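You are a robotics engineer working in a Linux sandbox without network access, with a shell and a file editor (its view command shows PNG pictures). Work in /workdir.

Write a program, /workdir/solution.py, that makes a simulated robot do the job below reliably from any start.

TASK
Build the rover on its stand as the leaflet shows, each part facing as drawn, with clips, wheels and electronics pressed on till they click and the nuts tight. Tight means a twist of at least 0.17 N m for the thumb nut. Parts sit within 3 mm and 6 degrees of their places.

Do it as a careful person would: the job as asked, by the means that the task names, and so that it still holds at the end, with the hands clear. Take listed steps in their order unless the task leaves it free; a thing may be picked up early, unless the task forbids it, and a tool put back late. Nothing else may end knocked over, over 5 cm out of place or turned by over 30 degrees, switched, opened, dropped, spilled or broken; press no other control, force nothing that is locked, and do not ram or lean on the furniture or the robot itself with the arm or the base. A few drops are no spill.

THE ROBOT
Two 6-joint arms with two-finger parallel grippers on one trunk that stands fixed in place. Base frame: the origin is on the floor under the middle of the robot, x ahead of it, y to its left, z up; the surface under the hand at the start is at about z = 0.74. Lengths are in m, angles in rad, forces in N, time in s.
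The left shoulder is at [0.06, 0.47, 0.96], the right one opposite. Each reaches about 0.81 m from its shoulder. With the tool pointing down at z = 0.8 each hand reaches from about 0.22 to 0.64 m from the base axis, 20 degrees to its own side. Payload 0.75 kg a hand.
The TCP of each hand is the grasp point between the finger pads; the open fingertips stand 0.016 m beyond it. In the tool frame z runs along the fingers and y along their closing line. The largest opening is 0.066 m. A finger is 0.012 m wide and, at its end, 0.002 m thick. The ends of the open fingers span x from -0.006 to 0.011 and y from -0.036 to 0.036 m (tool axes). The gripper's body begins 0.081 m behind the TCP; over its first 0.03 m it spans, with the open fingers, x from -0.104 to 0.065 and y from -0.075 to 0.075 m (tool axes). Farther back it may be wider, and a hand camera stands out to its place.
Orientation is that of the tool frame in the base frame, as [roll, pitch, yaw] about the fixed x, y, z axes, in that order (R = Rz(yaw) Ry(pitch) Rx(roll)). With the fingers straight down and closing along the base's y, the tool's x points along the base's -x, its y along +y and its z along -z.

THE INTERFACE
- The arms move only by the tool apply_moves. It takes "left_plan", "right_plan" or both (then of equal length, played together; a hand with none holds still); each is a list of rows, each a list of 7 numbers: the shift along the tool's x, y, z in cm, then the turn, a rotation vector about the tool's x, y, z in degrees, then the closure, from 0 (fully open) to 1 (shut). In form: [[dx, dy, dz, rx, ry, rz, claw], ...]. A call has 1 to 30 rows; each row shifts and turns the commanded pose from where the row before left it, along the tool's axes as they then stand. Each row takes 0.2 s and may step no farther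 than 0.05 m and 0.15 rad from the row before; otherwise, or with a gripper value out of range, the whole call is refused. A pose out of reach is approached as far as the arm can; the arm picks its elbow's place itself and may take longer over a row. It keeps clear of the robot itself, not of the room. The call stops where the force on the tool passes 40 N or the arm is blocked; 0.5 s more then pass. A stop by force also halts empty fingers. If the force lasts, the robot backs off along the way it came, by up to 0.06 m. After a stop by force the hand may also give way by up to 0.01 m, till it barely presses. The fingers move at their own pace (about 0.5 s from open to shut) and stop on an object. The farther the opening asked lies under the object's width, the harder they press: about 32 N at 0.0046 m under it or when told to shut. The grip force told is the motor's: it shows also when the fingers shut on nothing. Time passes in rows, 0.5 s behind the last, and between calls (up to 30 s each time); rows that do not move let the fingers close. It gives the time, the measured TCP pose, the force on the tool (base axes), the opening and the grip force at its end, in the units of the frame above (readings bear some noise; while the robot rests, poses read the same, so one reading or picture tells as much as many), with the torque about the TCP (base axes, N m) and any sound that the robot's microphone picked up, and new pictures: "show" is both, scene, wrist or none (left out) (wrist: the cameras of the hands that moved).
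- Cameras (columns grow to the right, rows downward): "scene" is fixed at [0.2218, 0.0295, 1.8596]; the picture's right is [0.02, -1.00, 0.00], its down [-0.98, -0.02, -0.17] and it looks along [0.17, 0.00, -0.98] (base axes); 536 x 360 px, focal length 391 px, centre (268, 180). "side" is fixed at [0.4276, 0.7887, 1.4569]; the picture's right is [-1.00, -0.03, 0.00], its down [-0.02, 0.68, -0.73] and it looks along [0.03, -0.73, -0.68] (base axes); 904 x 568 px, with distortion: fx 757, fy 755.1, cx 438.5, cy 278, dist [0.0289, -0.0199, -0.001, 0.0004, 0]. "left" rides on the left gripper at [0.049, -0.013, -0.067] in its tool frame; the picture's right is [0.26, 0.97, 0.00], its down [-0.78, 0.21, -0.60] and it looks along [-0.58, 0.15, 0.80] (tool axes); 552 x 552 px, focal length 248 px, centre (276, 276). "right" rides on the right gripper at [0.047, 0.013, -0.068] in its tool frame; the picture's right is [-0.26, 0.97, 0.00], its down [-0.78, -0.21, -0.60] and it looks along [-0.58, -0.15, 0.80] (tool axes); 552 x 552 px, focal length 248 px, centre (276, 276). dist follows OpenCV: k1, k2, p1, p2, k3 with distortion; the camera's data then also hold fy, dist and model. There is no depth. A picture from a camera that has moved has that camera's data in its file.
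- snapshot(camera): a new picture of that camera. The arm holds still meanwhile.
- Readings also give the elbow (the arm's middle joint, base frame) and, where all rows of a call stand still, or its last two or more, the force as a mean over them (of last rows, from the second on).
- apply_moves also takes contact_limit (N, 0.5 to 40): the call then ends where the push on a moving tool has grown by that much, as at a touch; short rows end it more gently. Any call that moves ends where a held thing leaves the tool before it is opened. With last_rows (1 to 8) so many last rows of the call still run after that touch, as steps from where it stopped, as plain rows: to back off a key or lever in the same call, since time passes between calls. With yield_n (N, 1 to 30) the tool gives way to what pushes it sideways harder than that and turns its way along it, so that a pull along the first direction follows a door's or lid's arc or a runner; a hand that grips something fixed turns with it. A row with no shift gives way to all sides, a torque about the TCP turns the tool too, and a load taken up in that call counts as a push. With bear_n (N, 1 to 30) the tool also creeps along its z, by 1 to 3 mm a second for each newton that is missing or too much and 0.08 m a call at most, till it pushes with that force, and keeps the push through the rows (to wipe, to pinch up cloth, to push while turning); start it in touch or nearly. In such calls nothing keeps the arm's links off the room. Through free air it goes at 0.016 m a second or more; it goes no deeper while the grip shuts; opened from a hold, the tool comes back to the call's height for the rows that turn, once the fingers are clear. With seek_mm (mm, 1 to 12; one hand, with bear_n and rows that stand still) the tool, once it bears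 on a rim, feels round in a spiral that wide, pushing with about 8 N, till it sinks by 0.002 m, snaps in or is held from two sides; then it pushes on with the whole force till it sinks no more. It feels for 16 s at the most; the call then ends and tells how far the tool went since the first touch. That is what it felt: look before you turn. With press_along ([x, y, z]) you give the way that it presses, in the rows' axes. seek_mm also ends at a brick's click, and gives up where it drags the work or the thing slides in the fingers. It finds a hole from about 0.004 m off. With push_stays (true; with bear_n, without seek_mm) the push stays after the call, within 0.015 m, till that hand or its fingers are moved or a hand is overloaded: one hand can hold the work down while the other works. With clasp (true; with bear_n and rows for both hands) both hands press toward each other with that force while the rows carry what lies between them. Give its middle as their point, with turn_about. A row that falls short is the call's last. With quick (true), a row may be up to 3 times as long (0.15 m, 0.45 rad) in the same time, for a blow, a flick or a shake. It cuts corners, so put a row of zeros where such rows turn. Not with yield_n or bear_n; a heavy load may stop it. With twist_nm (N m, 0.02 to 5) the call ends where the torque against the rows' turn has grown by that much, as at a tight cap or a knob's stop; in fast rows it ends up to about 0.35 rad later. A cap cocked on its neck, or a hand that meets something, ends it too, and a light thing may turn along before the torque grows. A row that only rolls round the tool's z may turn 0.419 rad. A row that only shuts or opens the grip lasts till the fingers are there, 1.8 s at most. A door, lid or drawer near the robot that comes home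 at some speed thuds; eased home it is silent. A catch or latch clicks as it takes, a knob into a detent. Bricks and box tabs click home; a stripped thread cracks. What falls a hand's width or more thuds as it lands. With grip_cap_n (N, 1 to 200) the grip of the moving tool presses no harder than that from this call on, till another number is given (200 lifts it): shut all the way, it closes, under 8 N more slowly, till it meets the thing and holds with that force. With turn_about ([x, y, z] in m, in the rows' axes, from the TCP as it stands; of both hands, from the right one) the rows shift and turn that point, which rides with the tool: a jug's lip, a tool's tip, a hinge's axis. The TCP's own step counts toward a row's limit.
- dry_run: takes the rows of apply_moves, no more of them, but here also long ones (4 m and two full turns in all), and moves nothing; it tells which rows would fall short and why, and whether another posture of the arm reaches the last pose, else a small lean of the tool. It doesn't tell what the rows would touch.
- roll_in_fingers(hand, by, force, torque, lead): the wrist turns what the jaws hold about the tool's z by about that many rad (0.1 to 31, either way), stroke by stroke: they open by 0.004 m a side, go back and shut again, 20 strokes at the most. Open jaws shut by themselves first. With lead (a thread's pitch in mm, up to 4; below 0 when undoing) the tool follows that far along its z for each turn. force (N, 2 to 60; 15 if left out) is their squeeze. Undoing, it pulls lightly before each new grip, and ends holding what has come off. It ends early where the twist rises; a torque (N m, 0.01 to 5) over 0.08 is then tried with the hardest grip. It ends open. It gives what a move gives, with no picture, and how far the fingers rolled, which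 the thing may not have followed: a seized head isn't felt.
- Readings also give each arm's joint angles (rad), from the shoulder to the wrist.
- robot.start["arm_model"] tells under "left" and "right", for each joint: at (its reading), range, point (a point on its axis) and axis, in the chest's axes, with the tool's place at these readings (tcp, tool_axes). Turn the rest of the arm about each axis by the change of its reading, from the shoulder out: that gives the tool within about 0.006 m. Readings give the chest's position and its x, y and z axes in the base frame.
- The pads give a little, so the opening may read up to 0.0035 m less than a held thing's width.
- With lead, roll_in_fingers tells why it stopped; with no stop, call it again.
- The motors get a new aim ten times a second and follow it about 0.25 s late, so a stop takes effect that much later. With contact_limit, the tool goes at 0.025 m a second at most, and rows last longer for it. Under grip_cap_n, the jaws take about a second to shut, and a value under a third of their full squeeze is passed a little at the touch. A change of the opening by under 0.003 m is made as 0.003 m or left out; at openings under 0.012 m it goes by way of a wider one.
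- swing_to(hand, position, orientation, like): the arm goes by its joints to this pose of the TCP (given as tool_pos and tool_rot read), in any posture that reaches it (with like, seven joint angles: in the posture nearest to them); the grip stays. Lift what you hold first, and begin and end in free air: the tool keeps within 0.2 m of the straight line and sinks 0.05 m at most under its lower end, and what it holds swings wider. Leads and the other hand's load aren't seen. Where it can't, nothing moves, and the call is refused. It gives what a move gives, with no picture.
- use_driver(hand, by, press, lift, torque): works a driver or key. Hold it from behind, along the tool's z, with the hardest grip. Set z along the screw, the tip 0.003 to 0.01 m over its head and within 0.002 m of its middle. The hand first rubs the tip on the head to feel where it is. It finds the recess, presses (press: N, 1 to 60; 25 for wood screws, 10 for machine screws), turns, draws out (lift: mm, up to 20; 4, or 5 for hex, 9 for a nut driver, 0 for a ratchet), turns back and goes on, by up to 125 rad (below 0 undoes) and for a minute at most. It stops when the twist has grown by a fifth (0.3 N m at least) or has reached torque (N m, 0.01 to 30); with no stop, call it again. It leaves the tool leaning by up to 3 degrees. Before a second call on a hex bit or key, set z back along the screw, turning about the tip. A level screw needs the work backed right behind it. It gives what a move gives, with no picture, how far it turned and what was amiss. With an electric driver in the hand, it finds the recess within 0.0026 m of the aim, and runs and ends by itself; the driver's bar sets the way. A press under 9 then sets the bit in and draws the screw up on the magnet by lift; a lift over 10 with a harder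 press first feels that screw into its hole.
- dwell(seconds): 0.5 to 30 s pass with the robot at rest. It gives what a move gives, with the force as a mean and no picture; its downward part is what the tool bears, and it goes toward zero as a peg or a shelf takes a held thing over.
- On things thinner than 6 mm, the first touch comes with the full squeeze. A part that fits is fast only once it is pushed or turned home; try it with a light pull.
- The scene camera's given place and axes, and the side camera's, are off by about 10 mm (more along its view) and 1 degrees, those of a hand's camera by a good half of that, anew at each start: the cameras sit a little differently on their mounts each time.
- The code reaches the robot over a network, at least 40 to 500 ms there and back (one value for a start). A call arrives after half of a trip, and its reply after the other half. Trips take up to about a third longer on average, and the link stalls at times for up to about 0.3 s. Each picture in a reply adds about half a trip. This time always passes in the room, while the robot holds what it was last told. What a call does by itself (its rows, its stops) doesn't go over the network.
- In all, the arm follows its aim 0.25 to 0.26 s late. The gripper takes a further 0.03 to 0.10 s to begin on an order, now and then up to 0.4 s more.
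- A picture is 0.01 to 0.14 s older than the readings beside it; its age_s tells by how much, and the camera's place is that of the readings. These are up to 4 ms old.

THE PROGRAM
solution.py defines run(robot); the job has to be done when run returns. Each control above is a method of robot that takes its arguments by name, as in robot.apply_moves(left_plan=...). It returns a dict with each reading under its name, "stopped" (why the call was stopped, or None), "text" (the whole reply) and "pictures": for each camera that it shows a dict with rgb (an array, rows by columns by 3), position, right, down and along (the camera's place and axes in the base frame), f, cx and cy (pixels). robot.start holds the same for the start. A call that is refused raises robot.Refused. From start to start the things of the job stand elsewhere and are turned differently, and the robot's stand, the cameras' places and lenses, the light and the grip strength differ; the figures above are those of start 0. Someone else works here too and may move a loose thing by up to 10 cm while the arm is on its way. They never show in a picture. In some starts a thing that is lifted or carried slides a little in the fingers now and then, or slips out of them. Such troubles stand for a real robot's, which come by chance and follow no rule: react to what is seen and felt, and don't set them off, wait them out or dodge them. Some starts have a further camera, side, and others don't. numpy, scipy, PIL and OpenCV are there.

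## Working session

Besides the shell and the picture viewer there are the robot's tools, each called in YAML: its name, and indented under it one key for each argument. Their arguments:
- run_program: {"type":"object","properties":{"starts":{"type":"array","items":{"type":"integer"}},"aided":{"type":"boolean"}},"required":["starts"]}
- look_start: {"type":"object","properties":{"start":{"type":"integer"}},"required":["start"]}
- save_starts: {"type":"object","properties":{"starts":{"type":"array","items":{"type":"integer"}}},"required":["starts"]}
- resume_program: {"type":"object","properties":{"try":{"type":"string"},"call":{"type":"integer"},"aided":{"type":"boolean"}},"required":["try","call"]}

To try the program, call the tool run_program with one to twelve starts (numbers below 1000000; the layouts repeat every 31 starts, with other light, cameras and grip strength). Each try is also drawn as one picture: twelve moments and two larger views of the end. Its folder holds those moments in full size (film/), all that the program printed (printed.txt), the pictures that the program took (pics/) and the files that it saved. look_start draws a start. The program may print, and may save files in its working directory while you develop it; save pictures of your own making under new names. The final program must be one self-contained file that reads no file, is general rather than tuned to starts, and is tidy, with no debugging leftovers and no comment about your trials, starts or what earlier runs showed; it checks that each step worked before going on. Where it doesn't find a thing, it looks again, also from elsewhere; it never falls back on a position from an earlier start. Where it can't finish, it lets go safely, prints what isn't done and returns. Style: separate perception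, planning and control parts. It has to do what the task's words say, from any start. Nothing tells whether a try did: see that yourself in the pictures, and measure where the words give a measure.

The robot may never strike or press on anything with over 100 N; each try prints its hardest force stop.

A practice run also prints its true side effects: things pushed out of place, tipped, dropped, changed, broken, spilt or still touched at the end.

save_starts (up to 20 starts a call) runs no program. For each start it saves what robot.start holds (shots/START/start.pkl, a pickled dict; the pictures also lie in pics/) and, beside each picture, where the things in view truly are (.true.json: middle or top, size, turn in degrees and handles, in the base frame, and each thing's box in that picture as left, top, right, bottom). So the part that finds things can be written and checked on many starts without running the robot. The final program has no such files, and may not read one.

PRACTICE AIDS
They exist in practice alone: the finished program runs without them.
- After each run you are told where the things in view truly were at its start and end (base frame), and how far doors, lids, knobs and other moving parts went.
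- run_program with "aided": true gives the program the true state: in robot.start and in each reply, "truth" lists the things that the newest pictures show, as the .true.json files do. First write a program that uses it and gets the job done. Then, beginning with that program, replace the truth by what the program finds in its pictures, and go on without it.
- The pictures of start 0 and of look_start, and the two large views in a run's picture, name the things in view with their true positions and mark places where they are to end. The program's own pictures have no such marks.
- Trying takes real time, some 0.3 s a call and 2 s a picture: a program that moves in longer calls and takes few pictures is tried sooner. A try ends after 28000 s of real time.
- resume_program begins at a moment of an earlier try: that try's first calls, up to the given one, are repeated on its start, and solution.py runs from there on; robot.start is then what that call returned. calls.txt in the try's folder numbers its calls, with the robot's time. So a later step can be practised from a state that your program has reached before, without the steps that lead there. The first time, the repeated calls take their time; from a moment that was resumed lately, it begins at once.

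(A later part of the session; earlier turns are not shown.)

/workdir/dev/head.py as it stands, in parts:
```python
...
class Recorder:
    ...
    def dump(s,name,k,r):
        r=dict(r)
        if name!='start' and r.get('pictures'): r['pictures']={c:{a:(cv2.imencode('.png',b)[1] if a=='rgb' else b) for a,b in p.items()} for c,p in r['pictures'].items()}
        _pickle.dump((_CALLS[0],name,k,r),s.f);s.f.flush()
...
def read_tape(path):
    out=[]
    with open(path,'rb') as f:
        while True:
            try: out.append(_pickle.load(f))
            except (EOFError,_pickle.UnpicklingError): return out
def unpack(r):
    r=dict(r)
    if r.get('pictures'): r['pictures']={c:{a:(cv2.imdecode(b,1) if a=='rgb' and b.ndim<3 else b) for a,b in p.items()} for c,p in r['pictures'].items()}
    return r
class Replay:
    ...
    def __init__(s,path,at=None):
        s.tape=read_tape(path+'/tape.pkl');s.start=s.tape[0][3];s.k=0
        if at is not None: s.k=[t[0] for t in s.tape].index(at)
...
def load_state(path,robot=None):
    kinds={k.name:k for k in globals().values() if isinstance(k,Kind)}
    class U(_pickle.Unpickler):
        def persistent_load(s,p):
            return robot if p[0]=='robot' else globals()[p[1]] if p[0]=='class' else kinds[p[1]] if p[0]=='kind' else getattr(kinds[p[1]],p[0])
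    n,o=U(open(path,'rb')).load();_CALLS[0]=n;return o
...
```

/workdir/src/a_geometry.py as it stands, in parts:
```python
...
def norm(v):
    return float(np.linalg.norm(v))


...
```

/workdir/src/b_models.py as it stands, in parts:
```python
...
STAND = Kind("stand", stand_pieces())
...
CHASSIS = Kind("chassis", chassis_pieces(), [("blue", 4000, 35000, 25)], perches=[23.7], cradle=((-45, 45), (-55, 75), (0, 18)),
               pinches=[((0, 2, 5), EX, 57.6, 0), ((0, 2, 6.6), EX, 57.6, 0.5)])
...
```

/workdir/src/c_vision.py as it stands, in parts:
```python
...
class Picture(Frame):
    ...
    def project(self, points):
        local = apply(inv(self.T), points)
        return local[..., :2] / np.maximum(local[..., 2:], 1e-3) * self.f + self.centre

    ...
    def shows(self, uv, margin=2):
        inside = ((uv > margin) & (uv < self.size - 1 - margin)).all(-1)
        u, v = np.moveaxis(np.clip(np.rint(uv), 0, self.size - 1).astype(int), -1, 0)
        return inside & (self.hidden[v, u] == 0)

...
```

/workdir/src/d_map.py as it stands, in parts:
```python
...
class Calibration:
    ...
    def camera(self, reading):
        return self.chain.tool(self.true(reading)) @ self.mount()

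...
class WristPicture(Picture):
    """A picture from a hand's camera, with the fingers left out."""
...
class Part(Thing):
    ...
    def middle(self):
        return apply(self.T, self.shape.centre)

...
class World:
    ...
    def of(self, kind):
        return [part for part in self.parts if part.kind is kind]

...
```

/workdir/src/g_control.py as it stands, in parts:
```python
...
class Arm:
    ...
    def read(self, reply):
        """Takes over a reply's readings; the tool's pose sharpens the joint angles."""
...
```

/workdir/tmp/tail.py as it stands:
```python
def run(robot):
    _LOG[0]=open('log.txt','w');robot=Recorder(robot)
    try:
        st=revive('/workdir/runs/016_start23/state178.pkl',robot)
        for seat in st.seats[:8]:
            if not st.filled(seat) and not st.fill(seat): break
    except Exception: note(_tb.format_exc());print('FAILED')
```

```bash
cd /workdir && mkdir -p stocks && for s in 3 5 7 10 11 13; do cp runs/021_start$s/state*.pkl stocks/$s.pkl; done; cat runs/021_start11/printed.txt | cut -c1-300 | tail -5; grep -E "found chassis|STOPP|HEARD" runs/021_start11/log.txt; for s in 3 10; do echo S$s; grep -E "examine (spacer|thumb)|found (spacer|thumb)" runs/021_start$s/log.txt | sed -E 's/ [0-9]+s cpu[0-9]+\]/]/; s/  +/ /g' | awk '/found/ || /0\.[2-9]/' | cut -c1-110; done; python3 - <<'E'
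exec(open('/workdir/dev/plan_lib.py').read())
st=load_state('stocks/11.pkl');c=st.world.of(CHASSIS)[0];print(c.middle(),np.degrees(np.arctan2(c.T[1,0],c.T[0,0])),st.world.of(STAND)[0].T[:3,3])
for s in st.world.sightings:
    if s.part is c: T=s.calibration.camera(s.reading)@s.seen;print(round(np.degrees(np.arctan2(T[1,0],T[0,0])),1),end=' ')
E
```

```text
111 [] 25
[43 142s cpu19] found chassis 0.6 [483.89 103.96 781.9 ]
S3
[42] examine thumb nut [ 280.68 -342.11 753. ] 5 [0.7 0.55]
[42] examine thumb nut [510.21 368.97 753. ] 5 [0.1 0.08]
[42] examine thumb nut [ 439.35 -481.7 753. ] 5 [0.77 0.62]
[42] examine thumb nut [ 337.86 -153.15 753. ] 5 [0.65 0.51]
[42] examine thumb nut [510.48 318.86 753. ] 5 [0.12 0.08 0.05]
[42] examine thumb nut [ 412.67 -116.95 753. ] 4 [0.72 0.59]
[42] found thumb nut 0.77 [ 439.27 -482.06 746.09]
[42] found thumb nut 0.72 [ 412.44 -116.8 745.61]
[42] found thumb nut 0.7 [ 280.16 -342.11 746.15]
[42] found thumb nut 0.65 [ 337.78 -153.2 746.47]
[42] examine spacer [592.29 35.63 782. ] 5 [0.62 0.22 0.13]
[42] examine spacer [ 696.03 -120.66 782. ] 3 [0.32 0.27 0.24]
[42] examine spacer [ 531.11 -176.81 782. ] 5 [0.32 0.26 0.17]
[42] examine spacer [341.99 280.66 782. ] 4 [0.56 0.28 0.2 ]
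[42] examine spacer [ 371.91 -341.42 747. ] 5 [0.27 0.21 0.18]
[42] examine spacer [ 442.17 -370.97 747. ] 5 [0.13 0.11 0.09]
[42] examine spacer [516.82 360.51 747. ] 5 [0.23 0.15 0.18]
[42] examine spacer [ 468.93 -310.92 782. ] 5 [0.27 0.12 0.08]
[42] examine spacer [ 281.99 -710.77 782. ] 5 [0.29 0.27 0.29]
[42] found spacer 0.62 [592.46 35.78 760.67]
[42] found spacer 0.56 [341.94 281.05 760.31]
[76] examine spacer [522.34 61.16 747. ] 4 [0.32 0.24 0.25]
[76] examine spacer [443.34 39. 747. ] 4 [0.29 0.34 0.17]
[76] examine spacer [ 333.48 -333.15 747. ] 3 [0.24 0.13 0.13]
[76] examine spacer [479.4 330.82 782. ] 5 [0.15 0.03 0.03]
[76] examine spacer [384.42 245.94 782. ] 5 [0.46 0.16 0.17]
[76] examine spacer [442.81 -31.85 747. ] 4 [0.37 0.23 0.23]
[76] examine spacer [681.78 159.11 747. ] 5 [0.32 0.3 0.16]
[76] examine spacer [ 450.66 -189.4 747. ] 4 [0.12 0.18 0.1 ]
[76] examine spacer [ 689.84 -139.2 747. ] 5 [0.33 0.27 0.2 ]
[76] examine spacer [686.59 1.47 747. ] 5 [0.28 0.27 0.16]
[76] found spacer 0.46 [385.19 246.83 760.29]
[110] examine spacer [539.96 5.33 782. ] 5 [0.25 0.15 0.09]
[110] examine spacer [476.42 20.18 790. ] 5 [0.25 0.2 0.21]
[110] examine spacer [476.93 -6.8 782. ] 5 [0.15 0.21 0.14]
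[110] examine spacer [539.07 -9.9 782. ] 5 [0.38 0.19 0.19]
[110] examine spacer [723.58 215.93 790. ] 5 [0.19 0.18 0.2 ]
[110] examine spacer [523.92 -13.66 790. ] 5 [0.35 0.25 0.41]
[110] examine spacer [536.79 22.13 790. ] 5 [0.22 0.14 0.16]
[110] examine spacer [471.53 369.2 747. ] 5 [0.2 0.08 0.11]
[110] examine spacer [702.25 191.53 782. ] 5 [0.3 0.28 0.26]
S10
[44] examine thumb nut [ 570.2 -304.49 753. ] 5 [0.46 0.32]
[44] examine thumb nut [ 394.88 -365.09 753. ] 5 [0.2 0.2 0.16]
[44] examine thumb nut [ 374.8 -142.83 753. ] 4 [0.5 0.44]
[44] examine thumb nut [ 394.97 -421.05 753. ] 5 [0.22 0.21]
[44] examine thumb nut [ 542.29 -486.72 753. ] 4 [0.44 0.26]
[44] found thumb nut 0.5 [ 374.82 -142.84 746.07]
[44] found thumb nut 0.46 [ 570.21 -304.53 746.76]
[44] found thumb nut 0.44 [ 541.96 -486.38 747.26]
[44] examine spacer [517.16 361.57 782. ] 5 [0.57 0.56 0.16]
[44] examine spacer [258.14 329.46 782. ] 5 [0.58 0.26 0.22]
[44] examine spacer [ 502.16 -247.78 747. ] 5 [0.39 0.28 0.16]
[44] examine spacer [326.92 -94.8 782. ] 3 [0.57 0.32 0.17]
[44] found spacer 0.58 [256.69 329.35 760.47]
[44] found spacer 0.57 [517.17 361.66 761.18]
[44] found spacer 0.57 [326.75 -95.06 760.18]
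[78] examine thumb nut [475.64 -10.03 753. ] 4 [0.2 0.21]
[78] examine thumb nut [ 405.26 -422.07 749. ] 5 [0.2 0.19 0.15]
[78] examine thumb nut [ 393.9 -365.26 753. ] 4 [0.19 0.2 0.13]
[78] examine thumb nut [380.27 -50.31 749. ] 2 [0.05 0.08 0. ]
[78] examine thumb nut [ 380.02 -424.22 749. ] 5 [0.23 0.19 0.25]
[78] examine spacer [ 642.57 -429.21 747. ] 5 [0.2 0.18 0.17]
[78] examine spacer [422.1 270.24 782. ] 5 [0.15 0.19 0.18]
[78] examine spacer [465.35 264. 747. ] 5 [0.21 0.2 0.12]
[78] examine spacer [405.05 -16.12 747. ] 3 [0.32 0.29 0.18]
[78] examine spacer [395.66 -80.72 747. ] 4 [0.24 0.21 0.21]
[78] examine spacer [ 486.02 -248.46 747. ] 5 [0.29 0.25 0.24]
[78] examine spacer [ 519.97 -446.56 747. ] 5 [0.23 0.21 0.2 ]
[78] examine spacer [ 571.14 -527.14 747. ] 5 [0.19 0.19 0.21]
[78] examine spacer [680.68 599.84 747. ] 5 [0.15 0.14 0.17]
[112] examine thumb nut [ 394.13 -365.22 753. ] 5 [0.2 0.12 0.14]
[112] examine thumb nut [ 486.2 -210.41 753. ] 5 [0.11 0.04]
[112] examine thumb nut [440.94 14.11 753. ] 5 [0.09 0.1 0.09]
[112] examine spacer [477.76 -61.72 790. ] 5 [0.3 0.25 0.22]
[112] examine spacer [485.49 -34.76 790. ] 5 [0.22 0.16 0.13]
[112] examine spacer [491.06 -60.06 782. ] 5 [0.38 0.24 0.28]
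[112] examine spacer [434.28 -67.71 790. ] 5 [0.28 0.29 0.19]
[112] examine spacer [420.51 -54.18 790. ] 5 [0.14 0.08]
[112] examine spacer [483.72 -67.85 790. ] 5 [0.39 0.24 0.2 ]
[112] examine spacer [ 451.56 -108.82 790. ] 5 [0.38 0.14 0.16]
[483.41 104.48 783.43] -94.11739982806931 [427.22 -48.03 739.61]
-94.1 -94.2 -93.9 -94.2 -94.1 -94.1 -94.3 -94.3 -94.0 -94.1 -93.9 -94.3 -94.0 -94.1 -94.1 -94.1 -94.1 -94.1 -94.4 -94.3 -94.2 -94.2 -94.0 -94.2 -94.1 -94.2 -94.3 -94.1 -94.3 -94.0 -94.2 -94.4 -94.2 -94.1 -94.1 -94.1 -94.1 -94.1 -94.1 -94.1 -94.1 -94.3 -94.1 -93.9 -94.1 -94.2 -94.1 -94.0 -94.4 
```

```bash
cd /workdir && cat > dev/spot.py <<'E'
# spot.py RUNDIR x,y,z [n] [half] : crops of all wrist pictures that show a point (true calibration from the last state)
exec(open('/workdir/dev/plan_lib.py').read())
def pictures_of(run,st,lo=0,hi=1e9):
    out=[]
    for n,name,k,r in read_tape(run+'/tape.pkl'):
        if name=='start' or not r.get('pictures') or not lo<=n<=hi or 'left_width' not in r: continue
        for arm in st.arms:
            if arm.hand in r['pictures']:
                arm.sounds='';arm.read(r);p=WristPicture(unpack(r)['pictures'][arm.hand],arm.calibration,arm.reading,arm.opening,False);p.call=n;out.append(p)
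    return out
def crops(pics,P,n=8,half=40,size=200):
    c=sorted([(norm(P-p.T[:3,3]),k) for k,p in enumerate(pics) if p.shows(p.project(P),5) and (P-p.T[:3,3])@p.T[:3,2]>20])[:n];ims=[]
    for d,k in c:
        p=pics[k];uv=p.project(P);h=half*p.f/((P-p.T[:3,3])@p.T[:3,2]);sc=size/(2*h)
        im=cv2.warpAffine(p.rgb[...,::-1].copy(),np.array([[sc,0,-(uv[0]-h)*sc],[0,sc,-(uv[1]-h)*sc]]),(size,size),flags=cv2.INTER_CUBIC);cv2.putText(im,f'{p.call} {d:.0f}',(3,14),0,.45,(0,0,255),1);ims.append(im)
    return np.hstack(ims+[np.zeros((size,size,3),np.uint8)]*(n-len(ims)))
def last_state(run): return load_state(max(glob.glob(run+'/state*.pkl'),key=lambda f:int(f.split('state')[-1][:-4])))
E
rm -f tmp/a.png; python3 - <<'E'
exec(open('/workdir/dev/spot.py').read())
rows=[]
for run,Ps in (('runs/021_start3',[(526,70,746),(385,246,761)]),('runs/021_start10',[(229,228,761)])):
    st=last_state(run);pics=pictures_of(run,st)
    for P in Ps: rows.append(crops(pics,np.array(P,float),7))
t=read_tape('runs/021_start11/tape.pkl');a=t[0][3]['pictures']['scene']['rgb'];b=[unpack(x[3])['pictures']['scene']['rgb'] for x in t[1:6] if x[1]=='snapshot' and 'scene' in x[3]['pictures']][0]
r=np.hstack([cv2.resize(x[90:200,150:290,::-1],(382,300),interpolation=cv2.INTER_CUBIC) for x in (a,b)]);rows.append(np.pad(r,((0,0),(0,1400-r.shape[1]),(0,0))))
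cv2.imwrite('tmp/a.png',np.vstack(rows))
E
```

```text
(no output)
```

View /workdir/tmp/a.png

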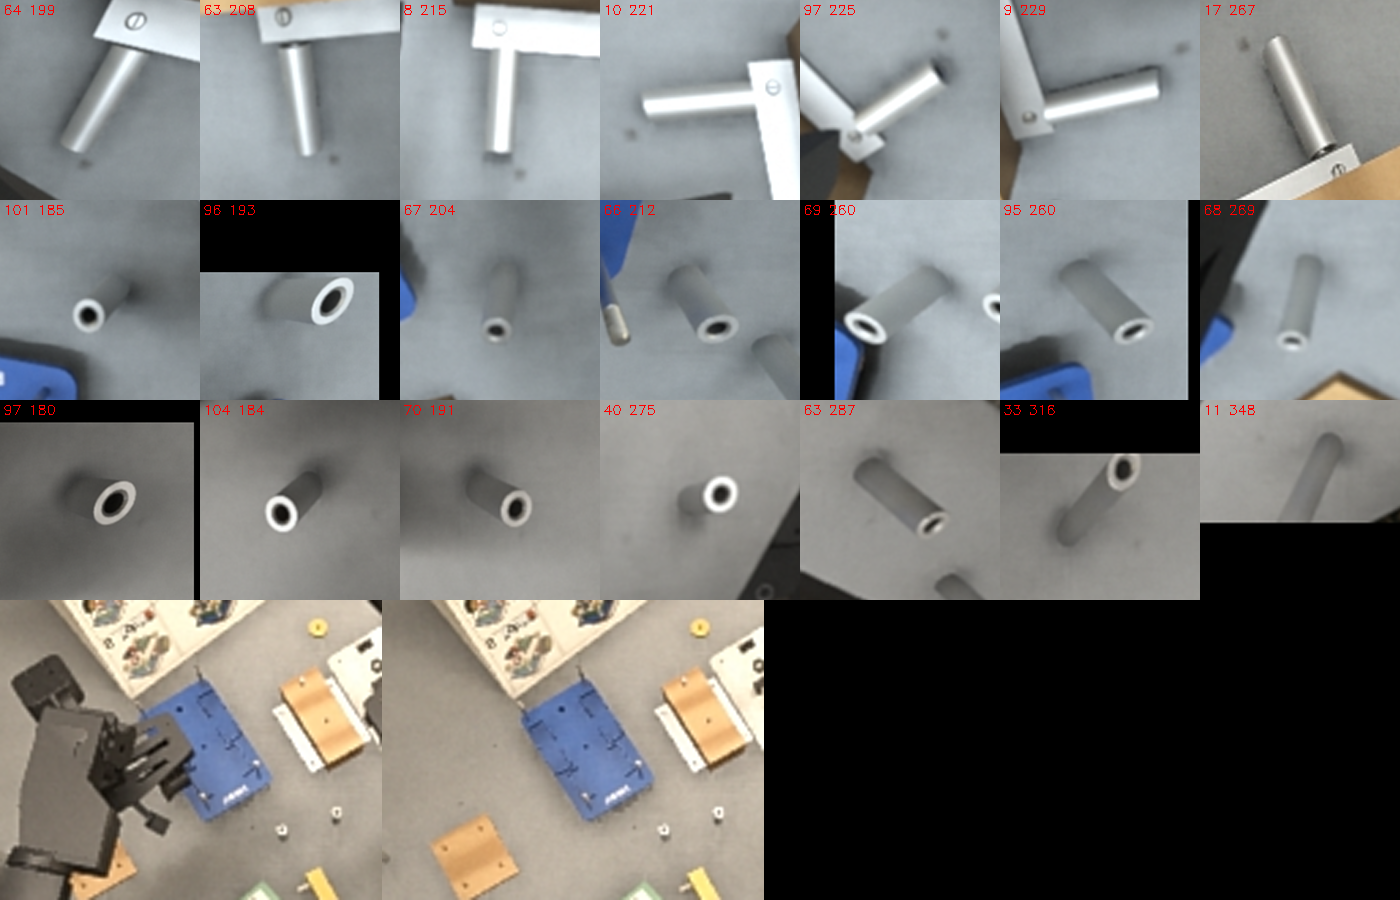

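```bash
cd /workdir && wc -l src/*.py dev/*.py && cat build.sh res.sh
```

```text
   213 src/a_geometry.py
   258 src/b_models.py
   117 src/b_zrobot.py
   364 src/c_vision.py
   302 src/d_map.py
   203 src/e_finder.py
   138 src/f_planning.py
   227 src/f_transfer.py
   178 src/g_control.py
   130 src/h_job.py
   144 src/i_handling.py
   121 src/j_build.py
    87 dev/head.py
    22 dev/lib.py
    87 dev/models0.py
    26 dev/plan_all.py
    25 dev/plan_lib.py
   108 dev/shapefit.py
    17 dev/spot.py
     3 dev/sub.py
    24 dev/t_a.py
     7 dev/t_b.py
     6 dev/t_survey.py
    35 dev/tapelib.py
    22 dev/x1.py
    41 dev/x2.py
    20 dev/x3.py
    28 dev/x4.py
    22 dev/x5.py
    20 dev/x6.py
    80 dev/xlib.py
  3075 total
#!/bin/bash
# build.sh TAIL  -> dev build ; build.sh -> final build
cd /workdir
if [ -n "$1" ]; then cat src/*.py dev/head.py "$@" > solution.py; else cat src/*.py | grep -v '  #D$' > solution.py; fi
python3 -c "import ast;ast.parse(open('solution.py').read())"
#!/bin/bash
# res.sh RUN STATE NSEATS : dev build that resumes from a saved state and fills seats up to NSEATS
cd /workdir
cat > tmp/tail.py <<F
def run(robot):
    _LOG[0]=open('log.txt','w');robot=Recorder(robot)
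    try:
        st=revive('/workdir/runs/$1/$2.pkl',robot)
        for seat in st.seats[:${3:-99}]:
            if not st.filled(seat) and not st.fill(seat): break
    except Exception: note(_tb.format_exc());print('FAILED')
F
./build.sh tmp/tail.py
```

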